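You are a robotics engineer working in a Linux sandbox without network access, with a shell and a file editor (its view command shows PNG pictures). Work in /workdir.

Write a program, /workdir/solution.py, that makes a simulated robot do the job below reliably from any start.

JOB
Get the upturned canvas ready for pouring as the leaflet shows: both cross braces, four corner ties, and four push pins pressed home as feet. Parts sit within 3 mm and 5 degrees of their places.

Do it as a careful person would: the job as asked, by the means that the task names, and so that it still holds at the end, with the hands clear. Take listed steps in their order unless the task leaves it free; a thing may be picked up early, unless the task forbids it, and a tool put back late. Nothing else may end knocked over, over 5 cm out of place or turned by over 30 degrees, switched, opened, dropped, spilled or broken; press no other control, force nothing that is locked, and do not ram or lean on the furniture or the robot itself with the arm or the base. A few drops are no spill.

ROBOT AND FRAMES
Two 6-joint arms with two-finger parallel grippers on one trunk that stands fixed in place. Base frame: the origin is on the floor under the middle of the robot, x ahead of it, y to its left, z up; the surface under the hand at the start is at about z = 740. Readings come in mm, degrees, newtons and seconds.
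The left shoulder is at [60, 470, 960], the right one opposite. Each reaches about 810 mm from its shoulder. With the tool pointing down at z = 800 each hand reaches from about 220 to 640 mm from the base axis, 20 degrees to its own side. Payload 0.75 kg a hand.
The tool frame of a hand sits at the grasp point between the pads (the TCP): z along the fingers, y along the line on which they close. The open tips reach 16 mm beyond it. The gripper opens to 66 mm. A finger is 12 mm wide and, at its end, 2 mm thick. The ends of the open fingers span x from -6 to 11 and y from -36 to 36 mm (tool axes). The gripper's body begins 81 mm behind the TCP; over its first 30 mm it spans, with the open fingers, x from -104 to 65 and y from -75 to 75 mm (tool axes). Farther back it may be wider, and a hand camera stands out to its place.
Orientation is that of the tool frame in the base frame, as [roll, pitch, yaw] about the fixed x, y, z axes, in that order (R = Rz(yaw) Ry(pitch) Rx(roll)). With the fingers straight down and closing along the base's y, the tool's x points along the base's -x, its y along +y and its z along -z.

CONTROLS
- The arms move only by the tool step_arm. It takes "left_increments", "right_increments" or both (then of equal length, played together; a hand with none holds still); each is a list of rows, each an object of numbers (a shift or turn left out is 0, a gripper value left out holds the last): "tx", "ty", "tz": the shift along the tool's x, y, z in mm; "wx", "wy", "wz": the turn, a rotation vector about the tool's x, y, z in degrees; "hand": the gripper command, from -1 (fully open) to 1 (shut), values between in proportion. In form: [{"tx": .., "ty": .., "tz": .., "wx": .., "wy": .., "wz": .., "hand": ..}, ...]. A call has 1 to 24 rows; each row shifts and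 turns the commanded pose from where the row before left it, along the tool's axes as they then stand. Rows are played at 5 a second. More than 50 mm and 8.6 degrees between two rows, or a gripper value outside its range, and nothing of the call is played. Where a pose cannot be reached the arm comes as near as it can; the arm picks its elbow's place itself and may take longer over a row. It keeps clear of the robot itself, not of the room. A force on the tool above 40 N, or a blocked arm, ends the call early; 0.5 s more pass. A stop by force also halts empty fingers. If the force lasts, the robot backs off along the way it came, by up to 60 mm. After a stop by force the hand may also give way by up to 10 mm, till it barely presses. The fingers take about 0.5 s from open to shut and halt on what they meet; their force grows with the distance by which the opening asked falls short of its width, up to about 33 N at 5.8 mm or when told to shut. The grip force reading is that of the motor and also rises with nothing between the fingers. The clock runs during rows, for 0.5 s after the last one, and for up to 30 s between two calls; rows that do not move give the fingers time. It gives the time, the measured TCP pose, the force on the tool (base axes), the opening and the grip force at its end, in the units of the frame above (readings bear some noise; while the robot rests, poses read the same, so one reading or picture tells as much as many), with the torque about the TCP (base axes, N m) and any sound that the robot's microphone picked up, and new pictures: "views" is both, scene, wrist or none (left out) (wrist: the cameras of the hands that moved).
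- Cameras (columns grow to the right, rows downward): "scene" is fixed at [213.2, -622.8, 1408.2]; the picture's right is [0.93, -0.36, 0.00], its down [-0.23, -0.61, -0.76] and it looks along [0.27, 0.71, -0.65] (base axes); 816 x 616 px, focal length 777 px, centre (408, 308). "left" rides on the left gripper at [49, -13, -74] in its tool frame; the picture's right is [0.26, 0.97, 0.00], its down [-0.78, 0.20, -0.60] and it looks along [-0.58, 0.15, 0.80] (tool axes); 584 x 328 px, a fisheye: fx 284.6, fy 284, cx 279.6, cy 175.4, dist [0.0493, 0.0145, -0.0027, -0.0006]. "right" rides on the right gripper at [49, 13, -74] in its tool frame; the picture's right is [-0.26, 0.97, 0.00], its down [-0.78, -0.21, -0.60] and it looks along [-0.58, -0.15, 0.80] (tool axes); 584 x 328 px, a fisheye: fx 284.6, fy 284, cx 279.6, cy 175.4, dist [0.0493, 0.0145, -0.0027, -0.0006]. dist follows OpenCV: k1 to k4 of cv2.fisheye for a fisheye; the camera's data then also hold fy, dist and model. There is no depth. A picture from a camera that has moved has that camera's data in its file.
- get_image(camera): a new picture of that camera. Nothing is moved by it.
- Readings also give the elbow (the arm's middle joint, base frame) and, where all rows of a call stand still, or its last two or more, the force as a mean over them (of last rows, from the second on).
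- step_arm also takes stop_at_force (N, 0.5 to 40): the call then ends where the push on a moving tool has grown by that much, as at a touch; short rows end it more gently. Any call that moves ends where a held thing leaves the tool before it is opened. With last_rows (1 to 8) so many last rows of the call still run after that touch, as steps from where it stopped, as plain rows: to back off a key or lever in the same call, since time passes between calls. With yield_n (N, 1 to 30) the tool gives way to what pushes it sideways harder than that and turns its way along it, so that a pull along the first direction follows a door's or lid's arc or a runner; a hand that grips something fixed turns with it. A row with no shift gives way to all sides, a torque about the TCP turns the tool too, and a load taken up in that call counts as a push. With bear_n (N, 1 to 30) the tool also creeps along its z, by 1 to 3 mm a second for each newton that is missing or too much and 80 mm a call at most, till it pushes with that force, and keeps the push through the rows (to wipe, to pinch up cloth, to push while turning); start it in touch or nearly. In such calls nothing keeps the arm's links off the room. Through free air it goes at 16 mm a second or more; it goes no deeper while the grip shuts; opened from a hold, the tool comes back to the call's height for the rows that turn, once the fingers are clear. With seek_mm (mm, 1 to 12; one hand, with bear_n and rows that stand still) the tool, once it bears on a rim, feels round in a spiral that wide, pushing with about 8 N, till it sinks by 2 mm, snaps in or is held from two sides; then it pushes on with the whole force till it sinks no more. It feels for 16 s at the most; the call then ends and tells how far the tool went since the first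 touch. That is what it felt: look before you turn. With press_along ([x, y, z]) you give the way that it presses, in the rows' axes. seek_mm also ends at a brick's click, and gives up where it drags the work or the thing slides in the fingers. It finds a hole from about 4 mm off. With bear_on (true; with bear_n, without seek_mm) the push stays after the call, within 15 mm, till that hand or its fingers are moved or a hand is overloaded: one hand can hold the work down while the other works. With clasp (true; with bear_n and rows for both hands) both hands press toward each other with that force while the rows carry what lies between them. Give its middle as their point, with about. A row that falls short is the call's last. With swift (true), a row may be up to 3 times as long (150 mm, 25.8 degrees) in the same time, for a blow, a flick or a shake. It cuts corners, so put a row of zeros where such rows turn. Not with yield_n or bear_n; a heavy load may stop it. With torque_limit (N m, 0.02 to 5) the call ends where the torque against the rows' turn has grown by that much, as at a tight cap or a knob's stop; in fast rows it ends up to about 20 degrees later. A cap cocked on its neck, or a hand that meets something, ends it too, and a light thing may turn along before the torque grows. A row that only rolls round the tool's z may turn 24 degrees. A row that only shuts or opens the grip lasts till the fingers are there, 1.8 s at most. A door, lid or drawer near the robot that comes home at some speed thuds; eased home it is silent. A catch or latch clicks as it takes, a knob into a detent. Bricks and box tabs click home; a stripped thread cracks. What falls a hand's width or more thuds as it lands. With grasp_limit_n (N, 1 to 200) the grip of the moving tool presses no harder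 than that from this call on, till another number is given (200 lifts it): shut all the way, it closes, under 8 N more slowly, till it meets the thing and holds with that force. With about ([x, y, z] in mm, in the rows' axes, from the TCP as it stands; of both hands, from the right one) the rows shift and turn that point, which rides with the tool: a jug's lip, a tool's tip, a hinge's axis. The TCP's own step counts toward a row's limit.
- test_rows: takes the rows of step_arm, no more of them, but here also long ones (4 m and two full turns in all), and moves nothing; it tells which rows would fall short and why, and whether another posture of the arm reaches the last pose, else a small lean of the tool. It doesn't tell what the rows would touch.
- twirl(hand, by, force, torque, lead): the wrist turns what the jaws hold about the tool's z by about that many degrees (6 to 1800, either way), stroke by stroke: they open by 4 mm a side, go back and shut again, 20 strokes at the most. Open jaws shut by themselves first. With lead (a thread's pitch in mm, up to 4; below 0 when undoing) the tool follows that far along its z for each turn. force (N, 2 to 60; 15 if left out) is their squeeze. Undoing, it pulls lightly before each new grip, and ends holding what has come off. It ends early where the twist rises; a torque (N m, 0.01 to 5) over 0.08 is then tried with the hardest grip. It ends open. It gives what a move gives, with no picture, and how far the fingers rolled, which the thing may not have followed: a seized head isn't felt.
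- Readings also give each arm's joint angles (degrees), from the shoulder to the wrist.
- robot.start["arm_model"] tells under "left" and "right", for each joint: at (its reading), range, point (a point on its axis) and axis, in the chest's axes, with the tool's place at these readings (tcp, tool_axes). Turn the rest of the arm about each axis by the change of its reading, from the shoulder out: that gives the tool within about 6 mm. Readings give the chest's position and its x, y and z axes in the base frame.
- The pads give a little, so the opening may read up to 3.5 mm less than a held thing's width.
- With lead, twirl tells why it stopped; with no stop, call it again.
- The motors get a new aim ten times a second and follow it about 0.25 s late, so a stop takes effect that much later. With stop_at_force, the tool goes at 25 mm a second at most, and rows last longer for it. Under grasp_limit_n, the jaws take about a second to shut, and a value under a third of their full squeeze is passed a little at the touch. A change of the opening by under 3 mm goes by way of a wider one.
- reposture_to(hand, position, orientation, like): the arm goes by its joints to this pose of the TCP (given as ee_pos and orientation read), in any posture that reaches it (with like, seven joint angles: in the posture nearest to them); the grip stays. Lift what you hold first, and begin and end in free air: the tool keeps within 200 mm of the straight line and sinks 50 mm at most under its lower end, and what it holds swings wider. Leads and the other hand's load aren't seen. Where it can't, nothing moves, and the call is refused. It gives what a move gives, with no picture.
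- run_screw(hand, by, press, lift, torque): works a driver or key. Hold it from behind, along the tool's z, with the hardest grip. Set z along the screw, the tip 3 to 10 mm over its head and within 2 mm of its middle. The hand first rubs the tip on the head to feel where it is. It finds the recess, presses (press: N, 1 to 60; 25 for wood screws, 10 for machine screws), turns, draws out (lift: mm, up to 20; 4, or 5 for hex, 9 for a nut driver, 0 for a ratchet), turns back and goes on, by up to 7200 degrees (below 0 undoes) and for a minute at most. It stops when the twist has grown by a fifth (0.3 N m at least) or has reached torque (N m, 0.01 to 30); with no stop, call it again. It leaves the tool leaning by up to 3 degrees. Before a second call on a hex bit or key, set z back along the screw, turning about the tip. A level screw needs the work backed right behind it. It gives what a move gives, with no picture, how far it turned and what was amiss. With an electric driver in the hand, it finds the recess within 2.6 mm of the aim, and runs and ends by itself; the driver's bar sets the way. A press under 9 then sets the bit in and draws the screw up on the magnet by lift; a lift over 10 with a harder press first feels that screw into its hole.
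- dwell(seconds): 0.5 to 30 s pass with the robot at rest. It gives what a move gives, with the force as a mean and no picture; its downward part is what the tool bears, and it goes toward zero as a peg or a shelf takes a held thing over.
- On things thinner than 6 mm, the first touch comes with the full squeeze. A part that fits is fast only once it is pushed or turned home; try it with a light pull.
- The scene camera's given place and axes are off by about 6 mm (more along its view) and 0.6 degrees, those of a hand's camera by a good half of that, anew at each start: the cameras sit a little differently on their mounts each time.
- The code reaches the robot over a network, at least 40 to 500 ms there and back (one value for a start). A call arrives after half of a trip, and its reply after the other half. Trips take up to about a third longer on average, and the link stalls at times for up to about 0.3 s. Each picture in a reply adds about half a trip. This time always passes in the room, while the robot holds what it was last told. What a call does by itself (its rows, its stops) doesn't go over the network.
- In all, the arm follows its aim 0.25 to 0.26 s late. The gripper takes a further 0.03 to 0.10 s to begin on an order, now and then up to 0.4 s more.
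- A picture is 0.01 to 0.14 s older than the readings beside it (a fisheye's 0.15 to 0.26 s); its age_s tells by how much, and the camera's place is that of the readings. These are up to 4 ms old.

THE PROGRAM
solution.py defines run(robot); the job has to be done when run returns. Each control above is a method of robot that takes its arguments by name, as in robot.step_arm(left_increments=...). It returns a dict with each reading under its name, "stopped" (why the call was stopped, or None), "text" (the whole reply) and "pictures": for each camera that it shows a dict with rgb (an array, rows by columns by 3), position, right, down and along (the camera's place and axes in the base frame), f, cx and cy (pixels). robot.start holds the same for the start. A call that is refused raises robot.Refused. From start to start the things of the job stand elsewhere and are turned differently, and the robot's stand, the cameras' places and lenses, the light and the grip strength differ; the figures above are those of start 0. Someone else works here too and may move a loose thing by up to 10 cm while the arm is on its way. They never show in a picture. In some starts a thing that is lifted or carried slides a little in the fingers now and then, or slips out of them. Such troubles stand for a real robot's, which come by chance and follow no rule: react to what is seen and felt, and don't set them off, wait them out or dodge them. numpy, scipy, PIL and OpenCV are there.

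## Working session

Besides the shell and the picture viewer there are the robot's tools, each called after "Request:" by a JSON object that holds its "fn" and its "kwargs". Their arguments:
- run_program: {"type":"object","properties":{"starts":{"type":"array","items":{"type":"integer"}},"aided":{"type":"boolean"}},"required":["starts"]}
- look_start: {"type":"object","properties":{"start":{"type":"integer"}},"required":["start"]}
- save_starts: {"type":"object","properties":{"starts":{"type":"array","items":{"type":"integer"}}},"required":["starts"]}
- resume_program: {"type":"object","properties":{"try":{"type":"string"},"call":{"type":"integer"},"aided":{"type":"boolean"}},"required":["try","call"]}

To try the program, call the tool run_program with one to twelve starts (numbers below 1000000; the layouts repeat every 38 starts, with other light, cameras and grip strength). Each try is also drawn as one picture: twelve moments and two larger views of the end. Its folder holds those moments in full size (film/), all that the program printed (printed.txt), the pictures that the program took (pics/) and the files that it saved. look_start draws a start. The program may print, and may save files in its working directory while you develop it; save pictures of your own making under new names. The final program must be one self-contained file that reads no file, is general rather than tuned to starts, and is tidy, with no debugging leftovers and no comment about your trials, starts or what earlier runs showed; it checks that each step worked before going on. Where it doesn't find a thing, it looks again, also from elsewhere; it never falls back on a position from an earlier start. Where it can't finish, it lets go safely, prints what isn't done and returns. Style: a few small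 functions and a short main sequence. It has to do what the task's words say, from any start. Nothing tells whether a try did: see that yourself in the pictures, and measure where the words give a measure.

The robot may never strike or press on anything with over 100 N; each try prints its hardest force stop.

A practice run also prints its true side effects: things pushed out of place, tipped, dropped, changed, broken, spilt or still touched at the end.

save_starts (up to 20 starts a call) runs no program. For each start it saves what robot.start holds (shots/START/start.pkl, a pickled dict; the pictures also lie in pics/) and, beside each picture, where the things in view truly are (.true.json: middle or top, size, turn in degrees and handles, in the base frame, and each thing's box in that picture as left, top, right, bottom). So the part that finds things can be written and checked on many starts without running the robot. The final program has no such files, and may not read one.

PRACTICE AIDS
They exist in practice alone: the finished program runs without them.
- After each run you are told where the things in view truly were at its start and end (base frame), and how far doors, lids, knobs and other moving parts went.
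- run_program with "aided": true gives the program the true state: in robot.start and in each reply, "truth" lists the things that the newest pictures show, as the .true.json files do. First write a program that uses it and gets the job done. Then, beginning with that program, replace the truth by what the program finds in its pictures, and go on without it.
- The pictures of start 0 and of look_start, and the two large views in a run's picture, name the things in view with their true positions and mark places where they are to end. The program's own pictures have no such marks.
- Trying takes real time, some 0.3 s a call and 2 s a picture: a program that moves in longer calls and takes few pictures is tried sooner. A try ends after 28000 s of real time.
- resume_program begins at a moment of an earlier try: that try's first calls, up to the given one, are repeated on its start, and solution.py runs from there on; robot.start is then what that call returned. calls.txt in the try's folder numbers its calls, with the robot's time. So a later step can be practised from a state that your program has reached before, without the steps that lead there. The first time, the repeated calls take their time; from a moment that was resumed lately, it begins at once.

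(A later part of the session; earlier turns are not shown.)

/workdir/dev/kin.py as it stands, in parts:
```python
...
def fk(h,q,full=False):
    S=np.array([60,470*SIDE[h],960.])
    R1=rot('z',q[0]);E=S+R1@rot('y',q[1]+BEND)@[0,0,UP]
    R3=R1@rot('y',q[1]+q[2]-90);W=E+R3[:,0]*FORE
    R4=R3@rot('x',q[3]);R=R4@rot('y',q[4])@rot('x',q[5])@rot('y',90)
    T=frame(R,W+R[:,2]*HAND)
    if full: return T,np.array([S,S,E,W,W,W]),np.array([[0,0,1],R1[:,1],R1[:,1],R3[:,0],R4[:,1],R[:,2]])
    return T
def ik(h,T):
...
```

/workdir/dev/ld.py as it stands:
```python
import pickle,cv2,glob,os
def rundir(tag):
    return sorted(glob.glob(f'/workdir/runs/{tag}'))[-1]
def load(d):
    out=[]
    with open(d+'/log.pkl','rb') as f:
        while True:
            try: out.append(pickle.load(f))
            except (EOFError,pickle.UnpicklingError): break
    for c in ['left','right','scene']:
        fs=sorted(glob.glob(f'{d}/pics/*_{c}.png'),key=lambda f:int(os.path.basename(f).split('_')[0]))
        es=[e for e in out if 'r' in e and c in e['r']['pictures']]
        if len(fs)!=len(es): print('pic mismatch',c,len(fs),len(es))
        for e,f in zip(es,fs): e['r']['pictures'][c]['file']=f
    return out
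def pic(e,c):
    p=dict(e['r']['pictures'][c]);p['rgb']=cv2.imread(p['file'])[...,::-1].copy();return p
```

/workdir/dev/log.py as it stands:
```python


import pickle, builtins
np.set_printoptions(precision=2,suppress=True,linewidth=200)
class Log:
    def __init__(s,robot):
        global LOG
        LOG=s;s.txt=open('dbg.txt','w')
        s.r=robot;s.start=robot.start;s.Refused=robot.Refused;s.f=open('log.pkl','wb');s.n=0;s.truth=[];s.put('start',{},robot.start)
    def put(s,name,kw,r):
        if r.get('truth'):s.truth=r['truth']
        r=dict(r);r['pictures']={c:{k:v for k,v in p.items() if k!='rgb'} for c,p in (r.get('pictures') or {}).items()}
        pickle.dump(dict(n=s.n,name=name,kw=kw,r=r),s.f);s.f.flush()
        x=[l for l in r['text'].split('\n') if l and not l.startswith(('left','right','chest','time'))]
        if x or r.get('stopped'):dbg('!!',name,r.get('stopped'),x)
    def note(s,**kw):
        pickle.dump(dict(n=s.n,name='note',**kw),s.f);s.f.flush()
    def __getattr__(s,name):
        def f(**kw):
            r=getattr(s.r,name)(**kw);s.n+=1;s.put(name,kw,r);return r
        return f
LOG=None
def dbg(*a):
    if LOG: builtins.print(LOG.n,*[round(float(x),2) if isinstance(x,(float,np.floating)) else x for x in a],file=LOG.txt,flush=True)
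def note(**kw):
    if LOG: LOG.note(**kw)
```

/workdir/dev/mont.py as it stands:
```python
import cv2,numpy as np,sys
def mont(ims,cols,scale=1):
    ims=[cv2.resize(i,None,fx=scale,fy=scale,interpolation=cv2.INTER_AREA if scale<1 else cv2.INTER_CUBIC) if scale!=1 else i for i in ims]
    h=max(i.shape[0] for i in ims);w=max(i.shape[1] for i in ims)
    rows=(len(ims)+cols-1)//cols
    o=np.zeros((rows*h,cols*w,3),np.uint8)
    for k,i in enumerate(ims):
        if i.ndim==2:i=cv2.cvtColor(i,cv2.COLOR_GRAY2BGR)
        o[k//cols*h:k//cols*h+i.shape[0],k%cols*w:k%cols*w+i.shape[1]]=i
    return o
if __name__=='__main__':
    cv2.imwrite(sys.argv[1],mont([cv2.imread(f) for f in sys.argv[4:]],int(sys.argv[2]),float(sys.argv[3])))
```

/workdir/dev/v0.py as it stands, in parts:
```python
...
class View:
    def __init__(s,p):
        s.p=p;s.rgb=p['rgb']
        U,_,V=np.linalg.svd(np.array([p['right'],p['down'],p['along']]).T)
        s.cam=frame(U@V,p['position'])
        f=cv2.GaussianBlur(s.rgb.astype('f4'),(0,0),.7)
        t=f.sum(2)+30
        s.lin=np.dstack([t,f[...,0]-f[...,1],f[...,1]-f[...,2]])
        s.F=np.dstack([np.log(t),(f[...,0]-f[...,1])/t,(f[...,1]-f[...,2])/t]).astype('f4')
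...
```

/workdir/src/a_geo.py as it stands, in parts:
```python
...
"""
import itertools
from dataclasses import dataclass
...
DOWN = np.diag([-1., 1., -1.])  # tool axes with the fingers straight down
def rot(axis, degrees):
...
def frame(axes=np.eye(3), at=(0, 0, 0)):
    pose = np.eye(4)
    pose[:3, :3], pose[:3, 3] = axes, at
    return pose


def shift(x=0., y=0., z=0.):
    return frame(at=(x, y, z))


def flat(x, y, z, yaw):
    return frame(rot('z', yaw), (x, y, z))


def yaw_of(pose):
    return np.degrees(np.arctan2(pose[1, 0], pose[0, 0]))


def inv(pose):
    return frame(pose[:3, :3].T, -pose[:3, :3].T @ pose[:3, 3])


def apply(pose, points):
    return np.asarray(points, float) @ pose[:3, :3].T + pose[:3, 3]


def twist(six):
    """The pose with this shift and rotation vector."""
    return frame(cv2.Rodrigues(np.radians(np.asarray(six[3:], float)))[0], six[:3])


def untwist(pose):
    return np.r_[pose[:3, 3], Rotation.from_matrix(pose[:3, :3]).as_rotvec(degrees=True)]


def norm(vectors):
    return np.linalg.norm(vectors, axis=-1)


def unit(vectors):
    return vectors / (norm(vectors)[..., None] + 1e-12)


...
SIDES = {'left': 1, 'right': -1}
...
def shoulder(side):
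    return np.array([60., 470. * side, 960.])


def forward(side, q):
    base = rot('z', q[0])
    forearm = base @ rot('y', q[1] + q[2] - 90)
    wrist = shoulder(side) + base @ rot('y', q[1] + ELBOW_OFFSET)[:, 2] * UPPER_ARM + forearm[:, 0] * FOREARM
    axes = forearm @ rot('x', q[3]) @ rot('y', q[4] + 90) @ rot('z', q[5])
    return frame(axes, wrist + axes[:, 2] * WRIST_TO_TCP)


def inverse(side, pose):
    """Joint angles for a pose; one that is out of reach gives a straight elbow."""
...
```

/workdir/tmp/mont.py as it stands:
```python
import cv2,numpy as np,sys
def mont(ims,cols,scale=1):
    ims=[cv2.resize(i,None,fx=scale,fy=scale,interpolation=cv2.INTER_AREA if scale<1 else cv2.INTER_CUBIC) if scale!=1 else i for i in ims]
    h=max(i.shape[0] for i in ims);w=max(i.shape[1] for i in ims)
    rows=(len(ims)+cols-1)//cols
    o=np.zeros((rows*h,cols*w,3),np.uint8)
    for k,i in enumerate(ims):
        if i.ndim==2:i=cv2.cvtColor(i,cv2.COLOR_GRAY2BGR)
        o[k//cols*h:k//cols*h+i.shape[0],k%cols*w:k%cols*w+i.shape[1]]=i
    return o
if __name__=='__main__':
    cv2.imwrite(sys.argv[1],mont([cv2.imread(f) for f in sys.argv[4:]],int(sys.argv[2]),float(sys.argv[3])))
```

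View /workdir/tmp/a.jpg

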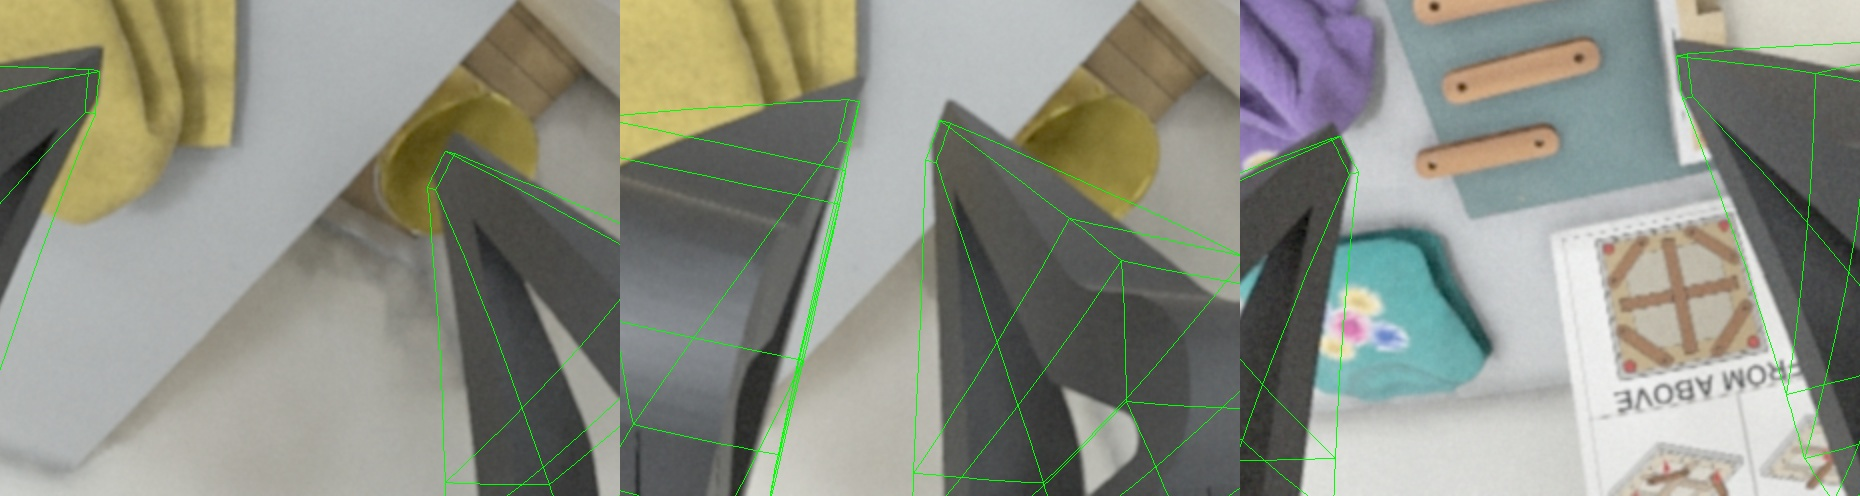

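```bash
cd /workdir; cat > src/b_view.py <<'E'
# ---------------------------------------------------------------- pictures

PAD_X, TIP_Z = 2.5, 16.  # middle of a finger's end in the tool frame
# Sections through a finger: z, half width, distance of the inner and the outer face from the tip's pad.
FINGER = np.array([[16, 4.5, 0, 2], [-36, 24.5, 2.6, 24], [-45, 28, 3, 27], [-54, 24, 3.5, 27], [-70, 22, 8, 27]])


def finger_corners(opening):
    """Corners of the sections of both fingers in the tool frame."""
    return np.array([[[[PAD_X + sx * half, sy * (opening / 2 + y), z] for sx in (-1, 1) for y in (inner, outer)]
                      for z, half, inner, outer in FINGER] for sy in (-1, 1)])


def camera_pose(picture):
    u, _, v = np.linalg.svd(np.array([picture['right'], picture['down'], picture['along']]).T)
    return frame(u @ v, picture['position'])


def white_balance(rgb):
    """Channel gains that make the greyish parts of a picture grey."""
    pixels = rgb[::3, ::3].reshape(-1, 3).astype(float)
    high, low = pixels.max(1), pixels.min(1)
    grey = pixels[(low > 70) & (high < 245) & (low > .8 * high)]
    return 1 / np.median(grey / grey.mean(1, keepdims=True), 0) if len(grey) > 50 else np.ones(3)


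def sample(image, uv):
    uv = np.atleast_2d(uv).astype('f4')
    values = cv2.remap(image, uv if uv.ndim == 3 else uv[None], None, cv2.INTER_LINEAR)
    return values if uv.ndim == 3 else values[0]


class View:
    """A picture of a hand camera, with the camera's pose and a mask of the pixels that nothing known hides."""

    def __init__(self, picture, camera, gains):
        self.camera = camera
        self.focal, self.centre = np.array([picture['f'], picture['fy']]), np.array([picture['cx'], picture['cy']])
        self.lens = np.r_[np.asarray(picture['dist'])[::-1], 1]
        r, g, b = cv2.split(cv2.GaussianBlur((picture['rgb'] * gains).astype('f4'), (0, 0), .7))
        self.colour = np.dstack([r + g + b + 30, r - g, g - b])
        self.light = self.colour[..., 0]
        self.red, self.yellow = (r - g) / self.light, (g - b) / self.light
        self.clear = np.ones(r.shape, 'f4')

    def project(self, points):
        p = apply(inv(self.camera), points)
        r = norm(p[..., :2]) + 1e-9
        t = np.arctan2(r, p[..., 2])
        return p[..., :2] * (t * np.polyval(self.lens, np.minimum(t * t, 2.2)) / r)[..., None] * self.focal + self.centre

    def rays(self, uv):
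        d = (uv - self.centre) / self.focal
        t = r = norm(d)[..., None] + 1e-9
        for _ in range(8):
            t = r / np.polyval(self.lens, t * t)
        return np.concatenate([d / r * np.sin(t), np.cos(t)], -1) @ self.camera[:3, :3].T

    def sees(self, points):
        return sample(self.clear, self.project(points)) > .99

    def plan(self, image, pose, half_x, half_y, step):
        """The image as it lies on the x-y plane of a pose."""
        x, y = np.meshgrid(np.arange(-half_x, half_x + .01, step), np.arange(-half_y, half_y + .01, step))
        return sample((image * self.clear).astype('f4'), self.project(apply(pose, np.dstack([x, y, 0 * x]))))

    def without(self, solids, margin=3):
        """This view with convex solids, each given by its corners, masked out."""
        hidden = np.zeros(self.clear.shape, 'u1')
        for corners in solids:
            a, b = np.triu_indices(len(corners), 1)
            outline = self.project(np.linspace(corners[a], corners[b], 5).reshape(-1, 3))
            cv2.fillConvexPoly(hidden, cv2.convexHull(outline.round().astype('i4')), 1)
        view = copy.copy(self)
        view.clear = self.clear * (1 - cv2.dilate(hidden, disc(margin)))
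        return view


def disc(radius):
    return cv2.getStructuringElement(cv2.MORPH_ELLIPSE, (2 * int(radius) + 1,) * 2)


# ---------------------------------------------------------------- fitting edges to a picture
# A row of edges holds a point, the edge's direction, the way across it, and how light, red and yellow change that way.

ANY, DARKER, LESS_RED, PALER = (0, 0, 0), (-1, 0, 0), (0, -6, 0), (0, -5, -5)


def line_edges(a, b, across, change, step=3):
    a, b = np.array(a, float), np.array(b, float)
    n = max(1, round(norm(b - a) / step))
    return [[*(a + (b - a) * (i + .5) / n), *unit(b - a), *across, *change] for i in range(n)]


def arc_edges(centre, radius, angles, change):
    return [[*(centre + radius * rot('z', a)[:, 0]), *rot('z', a)[:, 1], *rot('z', a)[:, 0], *change] for a in angles]


def turned_edges(edges, angles):
    edges = np.array(edges)
    return np.vstack([np.hstack([(edges[:, :9].reshape(-1, 3) @ rot('z', a).T).reshape(-1, 9), edges[:, 9:]])
                      for a in angles])


def find_edges(view, pose, edges, reach):
    """Search across each edge. Gives the pixels found, the normals, the distances (nan: none) and which are in view."""
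    points = edges[:, :3]
    uv, ahead, beside = (view.project(apply(pose, points + .1 * d)) for d in (0, edges[:, 3:6], edges[:, 6:9]))
    along = unit(ahead - uv)
    normal = along[:, ::-1] * [1, -1]
    normal *= np.sign(((beside - uv) * normal).sum(1))[:, None]
    steps = np.arange(-reach - 1.5, reach + 1.6, .5)
    track = uv[:, None] + normal[:, None] * steps[:, None]
    colour = sum(sample(view.colour, track + k * along[:, None]) for k in (-1.5, 0, 1.5))
    clear = sample(view.clear, track) > .99
    change = (colour[:, 4:] - colour[:, :-4]) / (colour[..., 0].max(1)[:, None, None] + 1)
    score = np.where(edges[:, 9:].any(1)[:, None], (change * edges[:, None, 9:]).sum(2), norm(change * [1, 4, 4]))
    score *= clear[:, 4:] & clear[:, :-4]
    steps = steps[2:-2]
    best = np.argmax((score * np.exp(-.5 * (steps / reach) ** 2))[:, 1:-1], 1) + 1
    before, peak, after = (score[np.arange(len(best)), best + k] for k in (-1, 0, 1))
    offset = steps[best] + .25 * (before - after) / np.minimum(before - 2 * peak + after, -1e-6)
    seen = clear[:, len(steps) // 2 + 2]
    offset[~(seen & (peak > .1) & (peak >= np.maximum(before, after)) & (np.minimum(before, after) > 0))] = np.nan
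    return uv + normal * offset[:, None], normal, offset, seen


@dataclass
class Fit:
    pose: np.ndarray
    information: np.ndarray
    matched: int
    share: float


def fit_edges(view, edges_at, guess, spread, reaches=(8, 5, 3, 2, 2)):
    """The pose near a guess, which is off by about spread along and about its own axes, that fits the picture."""
    pose, prior = guess, np.diag(1 / np.square(spread))
    information = np.zeros((6, 6))
    for reach in reaches:
        edges = edges_at(view, pose)
        found, normal, offset, _ = find_edges(view, pose, edges, reach)
        ok = np.isfinite(offset)
        for width in np.maximum(.5, reach / np.array([3, 4.5, 6])) if ok.any() else ():
            moved = np.array([apply(pose @ nudge, edges[ok, :3]) for nudge in NUDGES])
            misses = ((view.project(moved) - found[ok]) * normal[ok]).sum(2)
            slopes = (misses[1:] - misses[0]) * 1e3
            weighted = slopes / (width + misses[0] ** 2 / width) ** 2
            information = weighted @ slopes.T
            pull = weighted @ misses[0] + prior @ untwist(inv(guess) @ pose)
            pose = pose @ twist(-np.linalg.solve(information + prior, pull))
    _, _, offset, seen = find_edges(view, pose, edges_at(view, pose), 2)
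    matched = int((np.abs(offset) < 1.2).sum())
    return Fit(pose, information, matched, matched / max(seen.sum(), 20))


NUDGES = [twist(d) for d in np.vstack([np.zeros(6), np.eye(6) * 1e-3])]

# ---------------------------------------------------------------- the canvas

TABLE, BOARD, FRAME_TOP = 740., 746., 764.  # heights
CANVAS_HALF, WOOD_OUTER, WOOD_INNER, NOTCH_END, NOTCH_HALF = 110.3, 101., 73.9, 89.85, 10.2
HOLE, PEG = 92., 40.  # pilot holes lie at (HOLE, HOLE) and pegs at (HOLE, PEG), mirrored all round
CANVAS_EDGES = turned_edges(
    line_edges((CANVAS_HALF, -106, 0), (CANVAS_HALF, 106, 0), (1, 0, 0), DARKER, 8)
    + line_edges((WOOD_OUTER, -98, 0), (WOOD_OUTER, 98, 0), (1, 0, 0), PALER)
    + line_edges((NOTCH_END, -8, 0), (NOTCH_END, 8, 0), (1, 0, 0), ANY)
    + [edge for s in (-1, 1) for edge in
       line_edges((WOOD_INNER, 13 * s, 0), (WOOD_INNER, 71 * s, 0), (1, 0, 0), ANY)
       + line_edges((76, NOTCH_HALF * s, 0), (88, NOTCH_HALF * s, 0), (0, 1, 0), ANY)], (0, 90, 180, 270))


def fit_canvas(view, guess, spread, reaches=(8, 5, 3, 2, 2)):
    return fit_edges(view, lambda *_: CANVAS_EDGES, guess, spread, reaches)


def spot_canvas(view, near, span, yaws):
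    """A rough pose: where the ring of pale wood lies, within span of a pose."""
    x, y = np.meshgrid(*[np.arange(-120, 121, 4)] * 2)
    out = np.maximum(abs(x), abs(y))
    ring = ((out > WOOD_INNER) & (out < WOOD_OUTER)).astype('f4')
    wood = np.exp(-((view.red - .06) / .05) ** 2 - ((view.yellow - .11) / .05) ** 2) - .2
    found = []
    for yaw in yaws:
        plane = near @ frame(rot('z', yaw))
        match = cv2.matchTemplate(view.plan(wood, plane, 120 + span, 120 + span, 4), ring - ring.mean(), cv2.TM_CCORR)
        _, score, _, (col, row) = cv2.minMaxLoc(match)
        found.append((score, plane @ shift(4 * col - span, 4 * row - span)))
    return max(found, key=lambda item: item[0])[1]


E
sed -i 's/^import itertools/import copy\nimport itertools/' src/a_geo.py
cat > src/d_arm.py <<'E'
# ---------------------------------------------------------------- one arm

# Expected size of an arm's errors: joint offsets, their sine and cosine parts, pose of its base, pose of its camera.
ERROR_SPREAD = np.array([1.2, 1.5, 1.5, 4, 4, 4] + [.4] * 12 + [8] * 3 + [.4] * 3 + [3] * 3 + [.35] * 3)
DEAD_BAND = np.array([.3, .6, .45, .25, .2, .45])  # how far a joint's command leads it before it moves
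WIDE = 66.


class Stopped(Exception):
    """A move ended early."""


class Arm:
    def __init__(self, robot, name):
        self.robot, self.name, self.side = robot, name, SIDES[name]
        self.errors = np.zeros(len(ERROR_SPREAD))
        self.gains, self.grip = None, -1.
        self.read(robot.start)
        self.command, self.slack = self.reading, np.zeros(6)
        self.mount = inv(self.reading) @ camera_pose(robot.start['pictures'][name])

    def read(self, reply):
        axes = Rotation.from_euler('xyz', reply[self.name + '_orientation'], degrees=True).as_matrix()
        self.reading = frame(axes, reply[self.name + '_ee_pos'])
        self.opening, self.force = reply[self.name + '_width'], np.array(reply[self.name + '_contact_force'])

    def true(self, reading, errors=None):
        """Where the tool is at this reading."""
        e = self.errors if errors is None else errors
        q = inverse(self.side, reading)
        bent = q + e[:6] + e[6:12] * np.sin(np.radians(q)) + e[12:18] * np.cos(np.radians(q))
        return twist(e[18:24]) @ forward(self.side, bent) @ inv(forward(self.side, q)) @ reading

    def joints(self, pose):
        """The joint readings at which the tool is truly at this pose."""
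        e = self.errors
        q = bent = inverse(self.side, inv(twist(e[18:24])) @ pose)
        for _ in range(3):
            q = bent - e[:6] - e[6:12] * np.sin(np.radians(q)) - e[12:18] * np.cos(np.radians(q))
        return np.r_[q[:5], (q[5] + 180) % 360 - 180]

    def camera(self, reading, errors):
        return self.true(reading, errors) @ self.mount @ twist(errors[24:])

    @property
    def pose(self):
        return self.true(self.reading)

    def play(self, waypoints, step=25, rest=0, **options):
        """Command the joints through these angles, in rows of at most step mm."""
        poses, q = [self.command], inverse(self.side, self.command)
        for goal in waypoints:
            for n in itertools.count(1):
                leg = [forward(self.side, at) for at in np.linspace(q, goal, n + 1)]
                moves = np.array([untwist(inv(a) @ b) for a, b in zip(leg, leg[1:])])
                if norm(moves[:, :3]).max() <= step and norm(moves[:, 3:]).max() <= 8:
                    break
            poses, q = poses + leg[1:], goal
        poses += poses[-1:] * rest
        rows = [dict(zip(('tx', 'ty', 'tz', 'wx', 'wy', 'wz'), untwist(inv(a) @ b).round(4).tolist()), hand=self.grip)
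                for a, b in zip(poses, poses[1:])]
        for first in range(0, len(rows), 24):
            reply = self.robot.step_arm(**{self.name + '_increments': rows[first:first + 24]}, **options)
            self.read(reply)
            if reply['stopped']:
                self.command, self.slack = self.reading, np.zeros(6)
                raise Stopped(reply['stopped'])
        self.command = poses[-1]
        lead = inverse(self.side, self.command) - inverse(self.side, self.reading)
        self.slack = np.clip(self.slack, lead - DEAD_BAND, lead + DEAD_BAND)
        note(h=self.name, cmd=self.command, slack=self.slack)  # DBG

    def nudge(self, goal, gain=.8):
        """One step toward a pose close by, taking up the joints' friction first."""
        q = inverse(self.side, self.reading)
        need = self.joints(goal) - q
        lead = inverse(self.side, self.command) - q - self.slack
        free_play = np.sign(need) * DEAD_BAND - lead
        self.play([q + self.slack + lead + free_play * np.clip(abs(need) / .15, 0, .9) + gain * need], step=3)

    def settle(self, goal, point=(PAD_X, 0, TIP_Z), level=.5, height=1., turn=1., tries=14):
        """Bring a point of the tool to within level and height (mm) and turn (degrees) of a pose."""
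        for k in range(tries):
            miss = apply(goal, point) - apply(self.pose, point)
            note(settle=k, miss=np.r_[miss, untwist(inv(goal) @ self.pose)[3:]], q=self.joints(goal))  # DBG
            if norm(miss[:2]) < level and abs(miss[2]) < height and norm(untwist(inv(goal) @ self.pose)[3:]) < turn:
                return True
            self.nudge(goal)
        return False

    def fingers(self, opening, **options):
        self.grip = float(np.clip(1 - 2 * opening / WIDE, -1, 1))
        self.play([], rest=3, **options)

    def snap(self):
        reply = self.robot.get_image(camera=self.name)
        if self.name + '_ee_pos' in reply:
            self.read(reply)
        if self.gains is None:
            self.gains = white_balance(reply['pictures'][self.name]['rgb'])
        return reply['pictures'][self.name]

    def look(self, margin=4):
        view = View(self.snap(), self.camera(self.reading, self.errors), self.gains)
        note(look=self.name, pose=self.pose, camera=view.camera, gains=self.gains, opening=self.opening)  # DBG
        return hide_fingers(view, self.pose, self.opening, margin)


def hide_fingers(view, tool, opening, margin):
    fingers = apply(tool, finger_corners(opening))
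    return view.without([f[i:i + 2].reshape(-1, 3) for f in fingers for i in range(len(FINGER) - 1)], margin)


E
cat > src/e_cal.py <<'E'
# ---------------------------------------------------------------- calibrating the arms on the canvas

# Tool attitudes for calibration: lean away from the shoulder, lean sideways, roll, camera's distance.
CALIBRATION_VIEWS = [(0, 0, 0, 270), (20, 20, -50, 200), (25, 0, -110, 240), (40, -10, -155, 190), (15, -25, -40, 180),
                     (10, 25, 30, 190), (25, -15, 80, 170), (40, 10, 150, 210), (15, 0, 0, 150)]


def aimed(arm, target, lean, sideways, roll, distance):
    """The tool pose that shows a target in the clear part of the picture, drawn back as far as the reach asks."""
    out = target - shoulder(arm.side)
    axes = rot('z', np.degrees(np.arctan2(out[1], out[0]))) @ rot('y', -lean) @ rot('x', sideways) @ DOWN @ rot('z', roll)
    pose = frame(axes, target - axes @ apply(arm.mount, distance * unit(np.array([0, -.3, 1]))))
    pose[2, 3] = max(pose[2, 3], FRAME_TOP + 90)
    while arm.joints(pose)[2] < 45:
        pose[:2, 3] -= 5 * unit(pose[:2, 3] - shoulder(arm.side)[:2])
    return pose


def solve_errors(arms, shots, canvas):
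    """Fit the arms' errors and the canvas's place to the shots. Gives that place and the worst misfit."""
    def unpack(x):
        return flat(x[0], x[1], FRAME_TOP, x[2]), dict(zip(arms, x[3:].reshape(len(arms), -1) * ERROR_SPREAD))

    def misfits(x):
        place, errors = unpack(x)
        return np.concatenate([weight @ untwist(inv(seen) @ inv(arm.camera(reading, errors[arm])) @ place)
                               for arm, reading, seen, weight in shots] + [x[3:]])

    first = np.concatenate([canvas[:2, 3], [yaw_of(canvas)]] + [arm.errors / ERROR_SPREAD for arm in arms])
    result = least_squares(misfits, first, max_nfev=4, x_scale=100.)
    canvas, errors = unpack(result.x)
    for arm in arms:
        arm.errors = errors[arm]
    return canvas, np.abs(result.fun).max()


def calibration_shot(arm, near, span, yaws):
    view = arm.look(margin=12)
    fits = [fit_canvas(view, spot_canvas(view, near @ shift(z=dz), span, yaws), [20] * 3 + [6] * 3,
                       (20, 12, 12, 8, 6, 4, 3, 2, 2)) for dz in (0, -15, 15)]
    fit = max(fits, key=lambda f: f.matched)
    dbg('calshot', arm.name, fit.matched, fit.share, untwist(fit.pose))
    if fit.matched < 200 or fit.share < .6:
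        return None
    noise = np.linalg.inv(fit.information) * 4 + np.diag(np.square([.4] * 3 + [.12] * 3))
    return arm, arm.reading, inv(view.camera) @ fit.pose, np.linalg.cholesky(np.linalg.inv(noise)).T


def park(arm):
    return frame(rot('z', -25 * arm.side) @ DOWN, (270, 390 * arm.side, 960))


def calibrate(arms):
    canvas, shots = flat(435, 0, FRAME_TOP, 0), []
    for arm in arms:
        arm.play([arm.joints(park(arm))], step=40)
    for arm in arms:
        for attitude in CALIBRATION_VIEWS:
            arm.play([arm.joints(aimed(arm, canvas[:3, 3], *attitude))], step=40, rest=2)
            shot = calibration_shot(arm, canvas, *((48, (-5, 0, 5)) if shots else (160, range(-42, 43, 6))))
            if shot:
                shots.append(shot)
                canvas, worst = solve_errors(arms, shots, canvas)
                dbg('cal', untwist(canvas), worst)
        arm.play([arm.joints(park(arm))], step=40)
    for arm in arms:  # DBG
        dbg(arm.name, arm.errors[:6], arm.errors[18:])
    return canvas


E
cat > dev/e3.py <<'E'
def run(robot):
    robot=Log(robot);T=robot.start['truth']
    L,R=arms=[Arm(robot,n) for n in SIDES]
    canvas=calibrate(arms)
    note(errors=[a.errors for a in arms],canvas=canvas)
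    def go(a,p,yaw,pitch=0):
        g=frame(rot('z',yaw)@rot('y',-pitch)@DOWN,p)@shift(-PAD_X,0,-TIP_Z)
        a.play([a.joints(shift(z=50)@a.pose),a.joints(shift(z=50)@g),a.joints(shift(z=6)@g)]);a.settle(g,level=.3,height=.6,turn=.5);return g
    for t in T:
        c=np.array(t['centre'])
        if 'pin' in t['name'] and c[0]<500:
            y=(t['yaw']+90)%180-90
            for yy in (y,y-90): go(L,c+[0,0,35],yy);L.look()
        if 'brace' in t['name']:
            go(L,c+[-35,0,35],0);L.look()
    L.play([L.joints(shift(z=60)@L.pose),L.joints(frame(rot('z',-50)@DOWN,canvas[:3,3]+[-20,30,50]))])
    for w in (66,40,20,12,0):L.fingers(w);L.look()
    L.play([L.joints(shift(z=60)@L.pose),L.joints(park(L))])
    for t in T:
        if 'tie' in t['name']:
            go(R,np.array(t['centre'])+[0,0,20],t['yaw']%180);R.look()
    R.play([R.joints(shift(z=60)@R.pose),R.joints(frame(rot('z',50)@DOWN,canvas[:3,3]+[-60,-60,50]))])
    for w in (66,40,20,12,0):R.fingers(w);R.look()
E
cat src/[a-e]*.py dev/log.py dev/e3.py > solution.py
```

```text
(no output)
```

Request:
{"fn": "run_program", "kwargs": {"starts": [16], "aided": true}}

```text
start 16: the program ran to its end; ended at 341 s after 224 calls; force stops 0; side effects: none; picture: runs/007_start16/film.png
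truly, at the start (base frame, mm): upturned canvas middle [435.0, 52.0, 759.0], turned -90.0 degrees; cross brace middle [435.0, 198.0, 751.0], turned 180.0 degrees; cross brace middle [435.0, 246.0, 751.0], turned 180.0 degrees; corner tie middle [309.0, -162.0, 750.0], turned -122.0 degrees; corner tie middle [409.0, -146.0, 750.0], turned -92.0 degrees; corner tie middle [461.0, -146.0, 750.0], turned -89.0 degrees; corner tie middle [513.0, -146.0, 750.0], turned -94.0 degrees; red push pin middle [268.0, 136.0, 749.0], turned 136.0 degrees; red push pin middle [409.0, 296.0, 767.0], turned 90.0 degrees; red push pin middle [294.0, 275.0, 751.0], turned -77.0 degrees; red push pin middle [582.0, 172.0, 749.0], turned 176.0 degrees; prep board middle [435.0, 52.0, 748.0], turned -90.0 degrees; yellow t-shirt middle [412.0, 430.0, 763.0], its own corners (two of the hem, then the upper outer ends) [[321.0, 439.0, 742.0], [370.0, 361.0, 755.0], [437.0, 329.0, 751.0], [410.0, 537.0, 741.0]], the middle of its top edge [503.0, 366.0, 754.0], 24% lying open; purple t-shirt middle [399.0, -347.0, 761.0], its own corners (two of the hem, then the upper outer ends) [[356.0, -355.0, 745.0], [342.0, -328.0, 742.0], [385.0, -392.0, 741.0], [342.0, -274.0, 741.0]], the middle of its top edge [438.0, -358.0, 746.0], 27% lying open; leaflet middle [693.0, 52.0, 873.0], turned -90.0 degrees
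truly, at the end (base frame, mm): upturned canvas middle [435.0, 52.0, 759.0], turned -90.0 degrees; cross brace middle [435.0, 198.0, 751.0], turned 180.0 degrees; cross brace middle [435.0, 246.0, 751.0], turned 180.0 degrees; corner tie middle [309.0, -162.0, 750.0], turned -122.0 degrees; corner tie middle [409.0, -146.0, 750.0], turned -92.0 degrees; corner tie middle [461.0, -146.0, 750.0], turned -89.0 degrees; corner tie middle [513.0, -146.0, 750.0], turned -94.0 degrees; red push pin middle [268.0, 136.0, 749.0], turned 136.0 degrees; red push pin middle [409.0, 296.0, 767.0], turned 90.0 degrees; red push pin middle [294.0, 275.0, 751.0], turned -77.0 degrees; red push pin middle [582.0, 172.0, 749.0], turned 176.0 degrees; prep board middle [435.0, 52.0, 748.0], turned -90.0 degrees; yellow t-shirt middle [412.0, 430.0, 763.0], its own corners (two of the hem, then the upper outer ends) [[321.0, 439.0, 742.0], [370.0, 361.0, 755.0], [437.0, 329.0, 751.0], [410.0, 537.0, 741.0]], the middle of its top edge [503.0, 366.0, 754.0], 24% lying open; leaflet middle [693.0, 52.0, 873.0], turned -90.0 degrees; purple t-shirt middle [399.0, -347.0, 761.0], its own corners (two of the hem, then the upper outer ends) [[356.0, -355.0, 745.0], [342.0, -328.0, 742.0], [385.0, -392.0, 741.0], [342.0, -274.0, 741.0]], the middle of its top edge [438.0, -358.0, 746.0], 27% lying open; folded teal t-shirt middle [650.0, -329.0, 770.0], turned -89.0 degrees
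```

```bash
cd /workdir/dev; cat $(ls -d ../runs/*start16|tail -1)/dbg.txt; python3 - <<'E'
from kin import *
from ld import *
L=load(rundir('*start16'))
print([k for k in [e for e in L if e['name']=='get_image'][0]['r']])
o=''
for e in L:
    if 'settle' in e:
        if e['settle']==0:o+='\n%d: '%e['q'][2]
        m=e['miss'];o+='%.1f/%.1f/%.1f '%(np.hypot(*m[:2]),m[2],np.linalg.norm(m[3:]))
print(o)
E
```

```text
4 !! get_image None ['taken']
4 calshot left 371 0.98 [452.79  74.88 766.87   6.43  -0.7   -4.85]
4 cal [447.13  34.5  764.     0.     0.    -4.71] 1.12
6 !! get_image None ['taken']
6 calshot left 278 0.91 [445.03  42.91 765.     1.57   0.06  -4.02]
6 cal [445.52  38.16 764.     0.     0.    -2.08] 1.08
8 !! get_image None ['taken']
8 calshot left 296 0.89 [447.02  39.11 764.31  -0.19  -0.57  -2.1 ]
8 cal [445.68  40.48 764.     0.     0.    -1.37] 1.41
10 !! get_image None ['taken']
10 calshot left 320 0.95 [445.69  38.81 765.6   -0.47   0.05  -1.58]
10 cal [447.31  40.13 764.     0.     0.    -1.45] 1.51
12 !! get_image None ['taken']
12 calshot left 240 0.92 [446.51  39.75 764.2    0.02   0.06  -1.5 ]
12 cal [448.01  38.16 764.     0.     0.    -1.47] 1.44
14 !! get_image None ['taken']
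14 calshot left 295 0.9 [448.03  37.39 763.63  -0.08  -0.05  -1.36]
14 cal [447.83  37.69 764.     0.     0.    -1.55] 1.59
16 !! get_image None ['taken']
16 calshot left 291 0.88 [447.33  37.21 764.    -0.04  -0.16  -1.61]
16 cal [447.03  37.71 764.     0.     0.    -1.5 ] 1.58
18 !! get_image None ['taken']
18 calshot left 295 0.93 [447.17  37.39 764.1   -0.03  -0.04  -1.47]
18 cal [446.83  37.66 764.     0.     0.    -1.5 ] 1.58
20 !! get_image None ['taken']
20 calshot left 277 0.89 [447.18  37.52 764.14  -0.06  -0.    -1.37]
20 cal [446.64  37.33 764.     0.     0.    -1.55] 1.56
23 !! get_image None ['taken']
23 calshot right 380 0.96 [422.88  58.48 775.18   1.82   1.76   2.95]
23 cal [447.33  40.15 764.     0.     0.    -1.25] 1.56
25 !! get_image None ['taken']
25 calshot right 268 0.9 [447.24  35.07 761.22  -0.37   0.26  -1.41]
25 cal [447.49  40.09 764.     0.     0.    -1.2 ] 1.56
27 !! get_image None ['taken']
27 calshot right 329 0.92 [445.35  41.48 764.83   0.2   -0.11  -1.06]
27 cal [447.33  39.65 764.     0.     0.    -1.15] 1.56
29 !! get_image None ['taken']
29 calshot right 260 0.96 [446.4   40.48 764.84  -0.18  -0.14  -1.13]
29 cal [445.73  40.4  764.     0.     0.    -1.3 ] 1.56
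31 !! get_image None ['taken']
31 calshot right 268 0.92 [445.6   40.9  764.7    0.     0.04  -1.51]
31 cal [444.4   40.81 764.     0.     0.    -1.41] 1.56
33 !! get_image None ['taken']
33 calshot right 267 0.9 [444.87  40.36 763.77   0.05   0.07  -1.27]
33 cal [444.03  40.61 764.     0.     0.    -1.44] 1.56
35 !! get_image None ['taken']
35 calshot right 262 0.87 [443.77  40.93 763.84   0.06   0.05  -1.52]
35 cal [444.25  40.71 764.     0.     0.    -1.42] 1.56
37 !! get_image None ['taken']
37 calshot right 275 0.95 [444.01  40.73 764.35  -0.15  -0.04  -1.45]
37 cal [444.33  40.79 764.     0.     0.    -1.41] 1.56
39 !! get_image None ['taken']
39 calshot right 273 0.92 [444.35  40.69 764.29  -0.     0.1   -1.35]
39 cal [444.31  40.8  764.     0.     0.    -1.41] 1.56
40 left [ 0.07  0.18 -0.21 -3.98 -4.23 -3.19] [-1.99  1.59  2.43 -0.05  0.23  0.05 -0.88 -4.69 -1.07  0.01  0.04  0.01]
40 right [-0.8   0.45 -0.29 -1.92  0.39  3.33] [ 1.99 -1.59 -5.08 -0.18 -0.33 -0.05 -0.09 -2.06  4.69 -0.08 -0.18 -0.1 ]
55 !! get_image None ['taken']
70 !! get_image None ['taken']
86 !! get_image None ['taken']
95 !! get_image None ['taken']
111 !! get_image None ['taken']
127 !! get_image None ['taken']
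143 !! get_image None ['taken']
155 !! get_image None ['taken']
158 !! get_image None ['taken']
160 !! get_image None ['taken']
162 !! get_image None ['taken']
164 !! get_image None ['taken']
166 !! get_image None ['taken']
178 !! get_image None ['taken']
181 !! get_image None ['taken']
197 !! get_image None ['taken']
213 !! get_image None ['taken']
216 !! get_image None ['taken']
218 !! get_image None ['taken']
220 !! get_image None ['taken']
222 !! get_image None ['taken']
224 !! get_image None ['taken']
['stopped', 'text', 'taken', 'truth', 'pictures']

98: 5.3/-12.0/0.6 0.6/-0.6/0.1 0.6/0.0/0.1 0.3/0.6/0.2 1.3/1.2/0.2 0.2/1.9/0.3 1.7/1.0/0.3 1.3/0.5/0.3 1.1/-1.2/0.2 2.3/-0.8/0.7 0.6/-0.8/0.3 0.2/-0.7/0.1 0.5/0.3/0.2 0.3/0.5/0.2 
106: 5.1/-11.0/0.7 2.5/-1.9/0.6 1.7/-0.0/0.3 1.9/1.0/0.4 0.2/0.5/0.7 0.6/0.3/0.3 0.6/0.4/0.4 0.6/-0.5/0.4 0.3/-1.0/0.1 0.3/-0.0/0.3 1.5/-0.1/0.3 1.0/-0.0/0.3 1.1/0.3/0.2 0.1/0.3/0.4 
109: 4.4/-10.5/0.9 1.3/-0.2/0.3 2.4/1.8/0.5 0.3/1.6/0.2 0.3/1.3/0.4 1.6/0.1/0.5 1.4/-0.8/0.4 1.1/-0.9/0.2 0.8/0.0/0.3 2.0/0.4/0.4 1.1/0.1/0.3 1.1/0.0/0.3 0.6/1.2/0.2 0.9/0.8/0.2 
109: 5.4/-10.5/1.1 1.1/-0.3/0.2 1.5/2.0/0.4 1.1/1.5/0.4 1.0/1.4/0.4 0.8/-0.0/0.5 1.3/-0.2/0.4 0.2/-0.5/0.5 
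110: 4.8/-10.4/0.9 1.5/-2.2/0.5 0.4/-0.4/0.2 1.8/1.1/0.3 1.7/1.0/0.4 1.0/1.1/0.3 1.3/-0.2/0.3 1.5/-0.7/0.3 0.5/-0.9/0.1 0.8/-0.6/0.3 1.6/0.1/0.4 1.3/0.2/0.4 1.0/0.6/0.4 0.8/0.7/0.4 
111: 5.2/-11.2/0.8 0.2/-0.7/0.3 1.1/1.1/0.1 1.6/0.5/0.3 0.6/0.1/0.2 0.7/-0.1/0.1 1.4/-0.1/0.3 1.3/0.1/0.2 0.4/0.1/0.2 0.8/0.1/0.2 1.0/0.1/0.2 0.6/-0.0/0.2 0.6/0.8/0.3 1.2/0.4/0.2 
130: 4.9/-9.5/1.1 1.3/-1.3/0.5 0.7/0.1/0.3 0.9/0.6/0.5 0.7/0.1/0.4 0.8/-0.0/0.1 0.9/0.0/0.3 0.6/0.1/0.2 1.9/0.3/0.4 0.6/-0.7/0.2 1.2/-0.5/0.4 1.2/-0.5/0.4 2.0/1.3/0.5 1.4/0.8/0.4 
130: 5.4/-10.4/0.7 1.2/-1.4/0.4 0.3/0.5/0.2 0.1/0.8/0.2 0.6/-0.5/0.2 0.5/-0.8/0.2 0.6/-0.7/0.2 2.2/1.8/0.6 0.8/1.1/0.5 1.3/-1.2/0.4 0.3/-0.4/0.3 
108: 4.8/-13.0/1.2 2.3/-0.4/0.7 3.1/2.7/0.5 2.3/1.1/0.8 0.3/0.9/0.3 0.5/0.8/0.1 0.3/0.3/0.2 1.9/0.3/0.4 1.5/0.1/0.4 0.2/-0.1/0.3 
86: 5.3/-13.5/1.0 0.3/-0.2/0.5 
73: 4.4/-12.5/0.7 0.7/-0.0/0.2 0.4/1.2/0.1 2.2/1.2/0.7 0.6/1.1/0.2 0.3/1.1/0.2 1.3/1.1/0.3 0.7/0.9/0.2 0.8/0.7/0.2 0.8/1.0/0.2 1.6/-0.1/0.4 1.6/-0.4/0.4 1.3/-0.6/0.3 1.9/-0.3/0.4 
55: 6.2/-12.9/1.0 0.1/-1.5/0.2 1.8/1.2/0.5 1.8/-0.1/0.5 0.8/-0.0/0.1 0.8/1.6/0.2 3.4/5.2/0.5 4.2/4.8/0.8 0.7/0.8/0.2 0.8/0.3/0.2 1.2/-0.5/0.3 1.0/-1.1/0.3 1.6/-0.0/0.6 0.5/-1.5/0.3 
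```

```bash
cd /workdir/dev; sed -i "s/'chest','time'))/'chest','time','taken'))/" log.py; cat > lib.py <<'E'
import glob
exec(''.join(open(f).read() for f in sorted(glob.glob('/workdir/src/[a-z]_*.py')))+open('/workdir/dev/log.py').read())
from ld import *
from mont import mont
E
python3 - <<'E'
from lib import *
L=load(rundir('*start16'))
S=[(inverse(SIDES[b['h']],b['cmd']),inverse(SIDES[b['h']],frame(Rotation.from_euler('xyz',a['r'][b['h']+'_orientation'],degrees=True).as_matrix(),a['r'][b['h']+'_ee_pos'])),a,b) for a,b in zip(L,L[1:]) if 'cmd' in b]
I=lambda v:' '.join('%4d'%x for x in np.round(v*100))
for (c0,m0,_,_),(c,m,a,b) in zip(S,S[1:]):
    if 97<=a['n']<=110 or 200<=a['n']<=210: print(len(a['kw'][b['h']+'_increments']),I((c-m0)[:5]),'|',I((m-m0)[:5]),'|',I((c-m)[:5]))
E
```

```text
3   35  114  122    4 -103 |   16   75   76  -11 -115 |   20   39   46   15   12
1   23   63   53   26   22 |   11   27    0    6   11 |   12   36   53   20   11
1  -18   39   57   26    0 |    4    1   35   25  -28 |  -23   38   22    1   28
2  -45   40  -51  -41   46 |  -17   15  -29  -44   42 |  -28   24  -22    4    5
3   -5  -81  -25   40  -25 |   -1    1    1   12  -44 |   -4  -82  -26   28   19
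1   12  -93  -29   40   47 |   -2  -17   -5    8    4 |   14  -76  -24   32   43
1   24  -56  -12   37   61 |   29   -3   -5   11   35 |   -5  -53   -6   26   25
2  -53  -15   31   11   -5 |  -25   -3    0    4   -6 |  -28  -12   30    6    1
2  -10   24   49  -15   -6 |    4   -3   10  -15  -26 |  -14   27   39    0   21
1  -11   45   21   19   53 |   -1   11    1   -8   52 |  -10   34   20   27    2
1   -5   35    1   43  -26 |   -2    2   -2    3   -8 |   -3   33    3   40  -18
1    5   21   -5   50  -37 |   -2    6    0   59  -33 |    7   15   -6  -10   -5
2   16  -39  -14  -48   16 |   -1   -1    2   -6  -15 |   17  -38  -16  -42   31
1   24  -64  -26  -75   49 |    8    0   -2  -76   41 |   15  -63  -24    1    8
1  -16   51    0  -78  -13 |   -2   29   -1    0   24 |  -15   22    1  -78  -37
2    1  -10  -13  -82  -65 |    3   16  -59  -49   13 |   -2  -26   46  -33  -78
2    3  -99  119    6 -102 |    2  -11   23   49  -33 |    1  -88   96  -44  -69
1    3  -96  111  -60  -62 |   -2   14    5    0  -18 |    5 -110  106  -61  -44
1   10 -128  117  -72  -22 |    0  -12   99   -2  -24 |   10 -116   18  -70    2
2   13 -125  -52  -75   37 |    0    5  -20  -35   38 |   14 -130  -32  -40   -1
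2   17 -143  -84   -6    5 |    3   -4  -74   47   21 |   14 -139  -10  -52  -16
1   15 -149   37  -89  -48 |    0   -9    8  -36  -12 |   15 -141   29  -53  -36
1   15 -144   31  -15  -38 |   -1   -1  -15   49   -5 |   16 -143   46  -65  -34
1   17 -145   69 -101  -28 |    2  -11   11  -45   -7 |   14 -134   59  -56  -22
3    8  -66   62  -19   -2 |    2    4   13   37   29 |    6  -70   50  -57  -31
```

```bash
cd /workdir/dev; cat > tq.py <<'E'
from kin import *
from ld import *
def seq(d,h):
    L=load(d);o=[]
    for a,b in zip(L,L[1:]):
        if 'cmd' in b and b['h']==h:
            m=reading(a['r'],h);q=ik(h,m);c=ik(h,b['cmd']);T,P,A=fk(h,q,True)
            F=np.array(a['r'][h+'_contact_force']);M=np.array(a['r'][h+'_ft_torque'])
            tau=-((np.cross((T[:3,3]-P)/1e3,F)+M)*A).sum(1)
            o.append(np.r_[a['n'],c,q,tau])
    return np.array(o)
if __name__=='__main__':
  for d,h,a,b in [('007_start16','left',97,126),('007_start16','right',199,212),('004_start5','left',3,98),('004_start5','right',127,220),('006_start5','left',3,45),('006_start5','left',46,64)]:
    S=seq('../runs/'+d,h);S=S[(S[:,0]>=a)&(S[:,0]<=b)]
    lead=S[:,1:7]-S[:,7:13];tau=S[:,13:]
    print(d,h)
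    for j in range(5):
        k,c=np.polyfit(lead[:,j],tau[:,j],1);print('  j%d k %.2f zero %.2f  res %.2f sd(tau) %.2f sd(lead) %.2f'%(j,k,-c/k,np.std(tau[:,j]-k*lead[:,j]-c),tau[:,j].std(),lead[:,j].std()))
  S=seq('../runs/004_start5','left')
  for s in S[84:97]:print((s[1:7]-s[7:13])[[1,2,4]],s[13:][[1,2,4]])
E
python3 tq.py
```

```text
007_start16 left
  j0 k -0.09 zero 0.25  res 0.15 sd(tau) 0.16 sd(lead) 0.19
  j1 k 0.75 zero 0.08  res 0.27 sd(tau) 0.40 sd(lead) 0.40
  j2 k 1.46 zero 0.21  res 0.36 sd(tau) 0.57 sd(lead) 0.31
  j3 k 0.02 zero -0.54  res 0.06 sd(tau) 0.06 sd(lead) 0.19
  j4 k 0.43 zero 0.29  res 0.29 sd(tau) 0.30 sd(lead) 0.17
007_start16 right
  j0 k -0.27 zero 0.18  res 0.19 sd(tau) 0.20 sd(lead) 0.14
  j1 k 0.14 zero 1.00  res 0.63 sd(tau) 0.64 sd(lead) 0.59
  j2 k 1.91 zero 0.35  res 0.84 sd(tau) 1.10 sd(lead) 0.37
  j3 k 0.09 zero -0.65  res 0.06 sd(tau) 0.06 sd(lead) 0.15
  j4 k 0.96 zero -0.54  res 0.76 sd(tau) 0.79 sd(lead) 0.22
004_start5 left
  j0 k 0.49 zero -0.01  res 0.64 sd(tau) 0.64 sd(lead) 0.16
  j1 k -0.45 zero -1.72  res 0.63 sd(tau) 0.66 sd(lead) 0.46
  j2 k -0.02 zero 1.02  res 1.12 sd(tau) 1.12 sd(lead) 0.61
  j3 k 0.10 zero -0.73  res 0.11 sd(tau) 0.11 sd(lead) 0.17
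  j4 k 1.30 zero -0.94  res 1.00 sd(tau) 1.13 sd(lead) 0.41
004_start5 right
  j0 k 0.19 zero 0.06  res 0.25 sd(tau) 0.25 sd(lead) 0.12
  j1 k 0.74 zero -0.08  res 0.34 sd(tau) 0.40 sd(lead) 0.28
  j2 k 1.70 zero 0.08  res 0.49 sd(tau) 0.61 sd(lead) 0.21
  j3 k 0.05 zero 0.21  res 0.08 sd(tau) 0.08 sd(lead) 0.19
  j4 k 0.43 zero 0.01  res 0.32 sd(tau) 0.33 sd(lead) 0.20
006_start5 left
  j0 k 0.67 zero 0.07  res 0.28 sd(tau) 0.28 sd(lead) 0.01
  j1 k -0.93 zero -0.34  res 0.27 sd(tau) 0.28 sd(lead) 0.04
  j2 k 1.41 zero 0.31  res 0.49 sd(tau) 0.51 sd(lead) 0.09
  j3 k -0.27 zero -0.20  res 0.10 sd(tau) 0.10 sd(lead) 0.08
  j4 k 0.92 zero -0.09  res 0.29 sd(tau) 0.32 sd(lead) 0.15
006_start5 left
  j0 k 1.50 zero -0.15  res 0.22 sd(tau) 0.23 sd(lead) 0.04
  j1 k 0.95 zero -0.20  res 0.36 sd(tau) 0.51 sd(lead) 0.38
  j2 k 1.79 zero 0.45  res 0.35 sd(tau) 0.46 sd(lead) 0.16
  j3 k -0.62 zero 0.10  res 0.08 sd(tau) 0.08 sd(lead) 0.04
  j4 k 0.14 zero 0.72  res 0.20 sd(tau) 0.20 sd(lead) 0.11
[-1.62  1.65 -0.56] [0.7  1.43 1.45]
[-1.27  2.27 -1.46] [-1.5  -2.14 -1.89]
[-1.51  1.57 -0.68] [0.79 1.29 1.21]
[-1.7   1.87 -1.02] [0.78 0.82 0.58]
[-1.55  1.96 -1.31] [-1.08 -1.18 -0.84]
[-1.58  2.05 -1.36] [-0.54 -0.68 -0.54]
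[-1.44  1.81 -1.18] [-0.78 -0.97 -0.78]
[-1.63  1.13 -0.34] [0.69 1.35 1.36]
[-1.57  1.24 -0.84] [-0.92 -0.77 -0.42]
[-1.36  1.92 -1.35] [-1.08 -1.61 -1.46]
[-1.51  2.89 -1.66] [0.57 0.47 0.21]
[-1.7   2.39 -1.13] [0.3  0.99 1.15]
[-1.89  1.16 -0.58] [-0.07  0.28  0.43]
```

```bash
cd /workdir/dev; cat >> lib.py <<'E'
def looks(d):
    L=load(d);o=[]
    for i,b in enumerate(L):
        if 'look' in b:
            a=next(e for e in L[i::-1] if 'r' in e and b['look'] in e['r']['pictures'])
            b=dict(b);b['e']=a;o.append(b)
    return o
def mkview(b,margin=4):
    p=pic(b['e'],b['look']);v=hide_fingers(View(p,b['camera'],b['gains']),b['pose'],b['opening'],margin);v.bgr=p['rgb'][...,::-1].copy();v.tool=b['pose'];v.n=b['n'];return v
def crop(v,P,r,k,im=None):
    u=v.project(np.array(P,float));im=v.bgr if im is None else im
    return cv2.resize(cv2.getRectSubPix(im,(2*r,2*r),(float(u[0]),float(u[1]))),None,fx=k,fy=k,interpolation=cv2.INTER_CUBIC)
E
python3 - <<'E'
from lib import *
d=rundir('*start16');V=[mkview(b) for b in looks(d)[18:]]
W=flat(444.31,40.8,0,-1.41)@shift(-435,-52)
P=[[268,136,749]]*2+[[409,296,767]]*2+[[294,275,751]]*2
ims=[crop(v,apply(W,p),55,4) for v,p in zip(V,P)]
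ims+=[crop(V[15],apply(W,[461,-183,755]),36,6),crop(V[17],apply(W,[435-92,52-40,768]),36,6)]
cv2.imwrite('../tmp/a.jpg',mont(ims,4))
E
```

```text
(no output)
```

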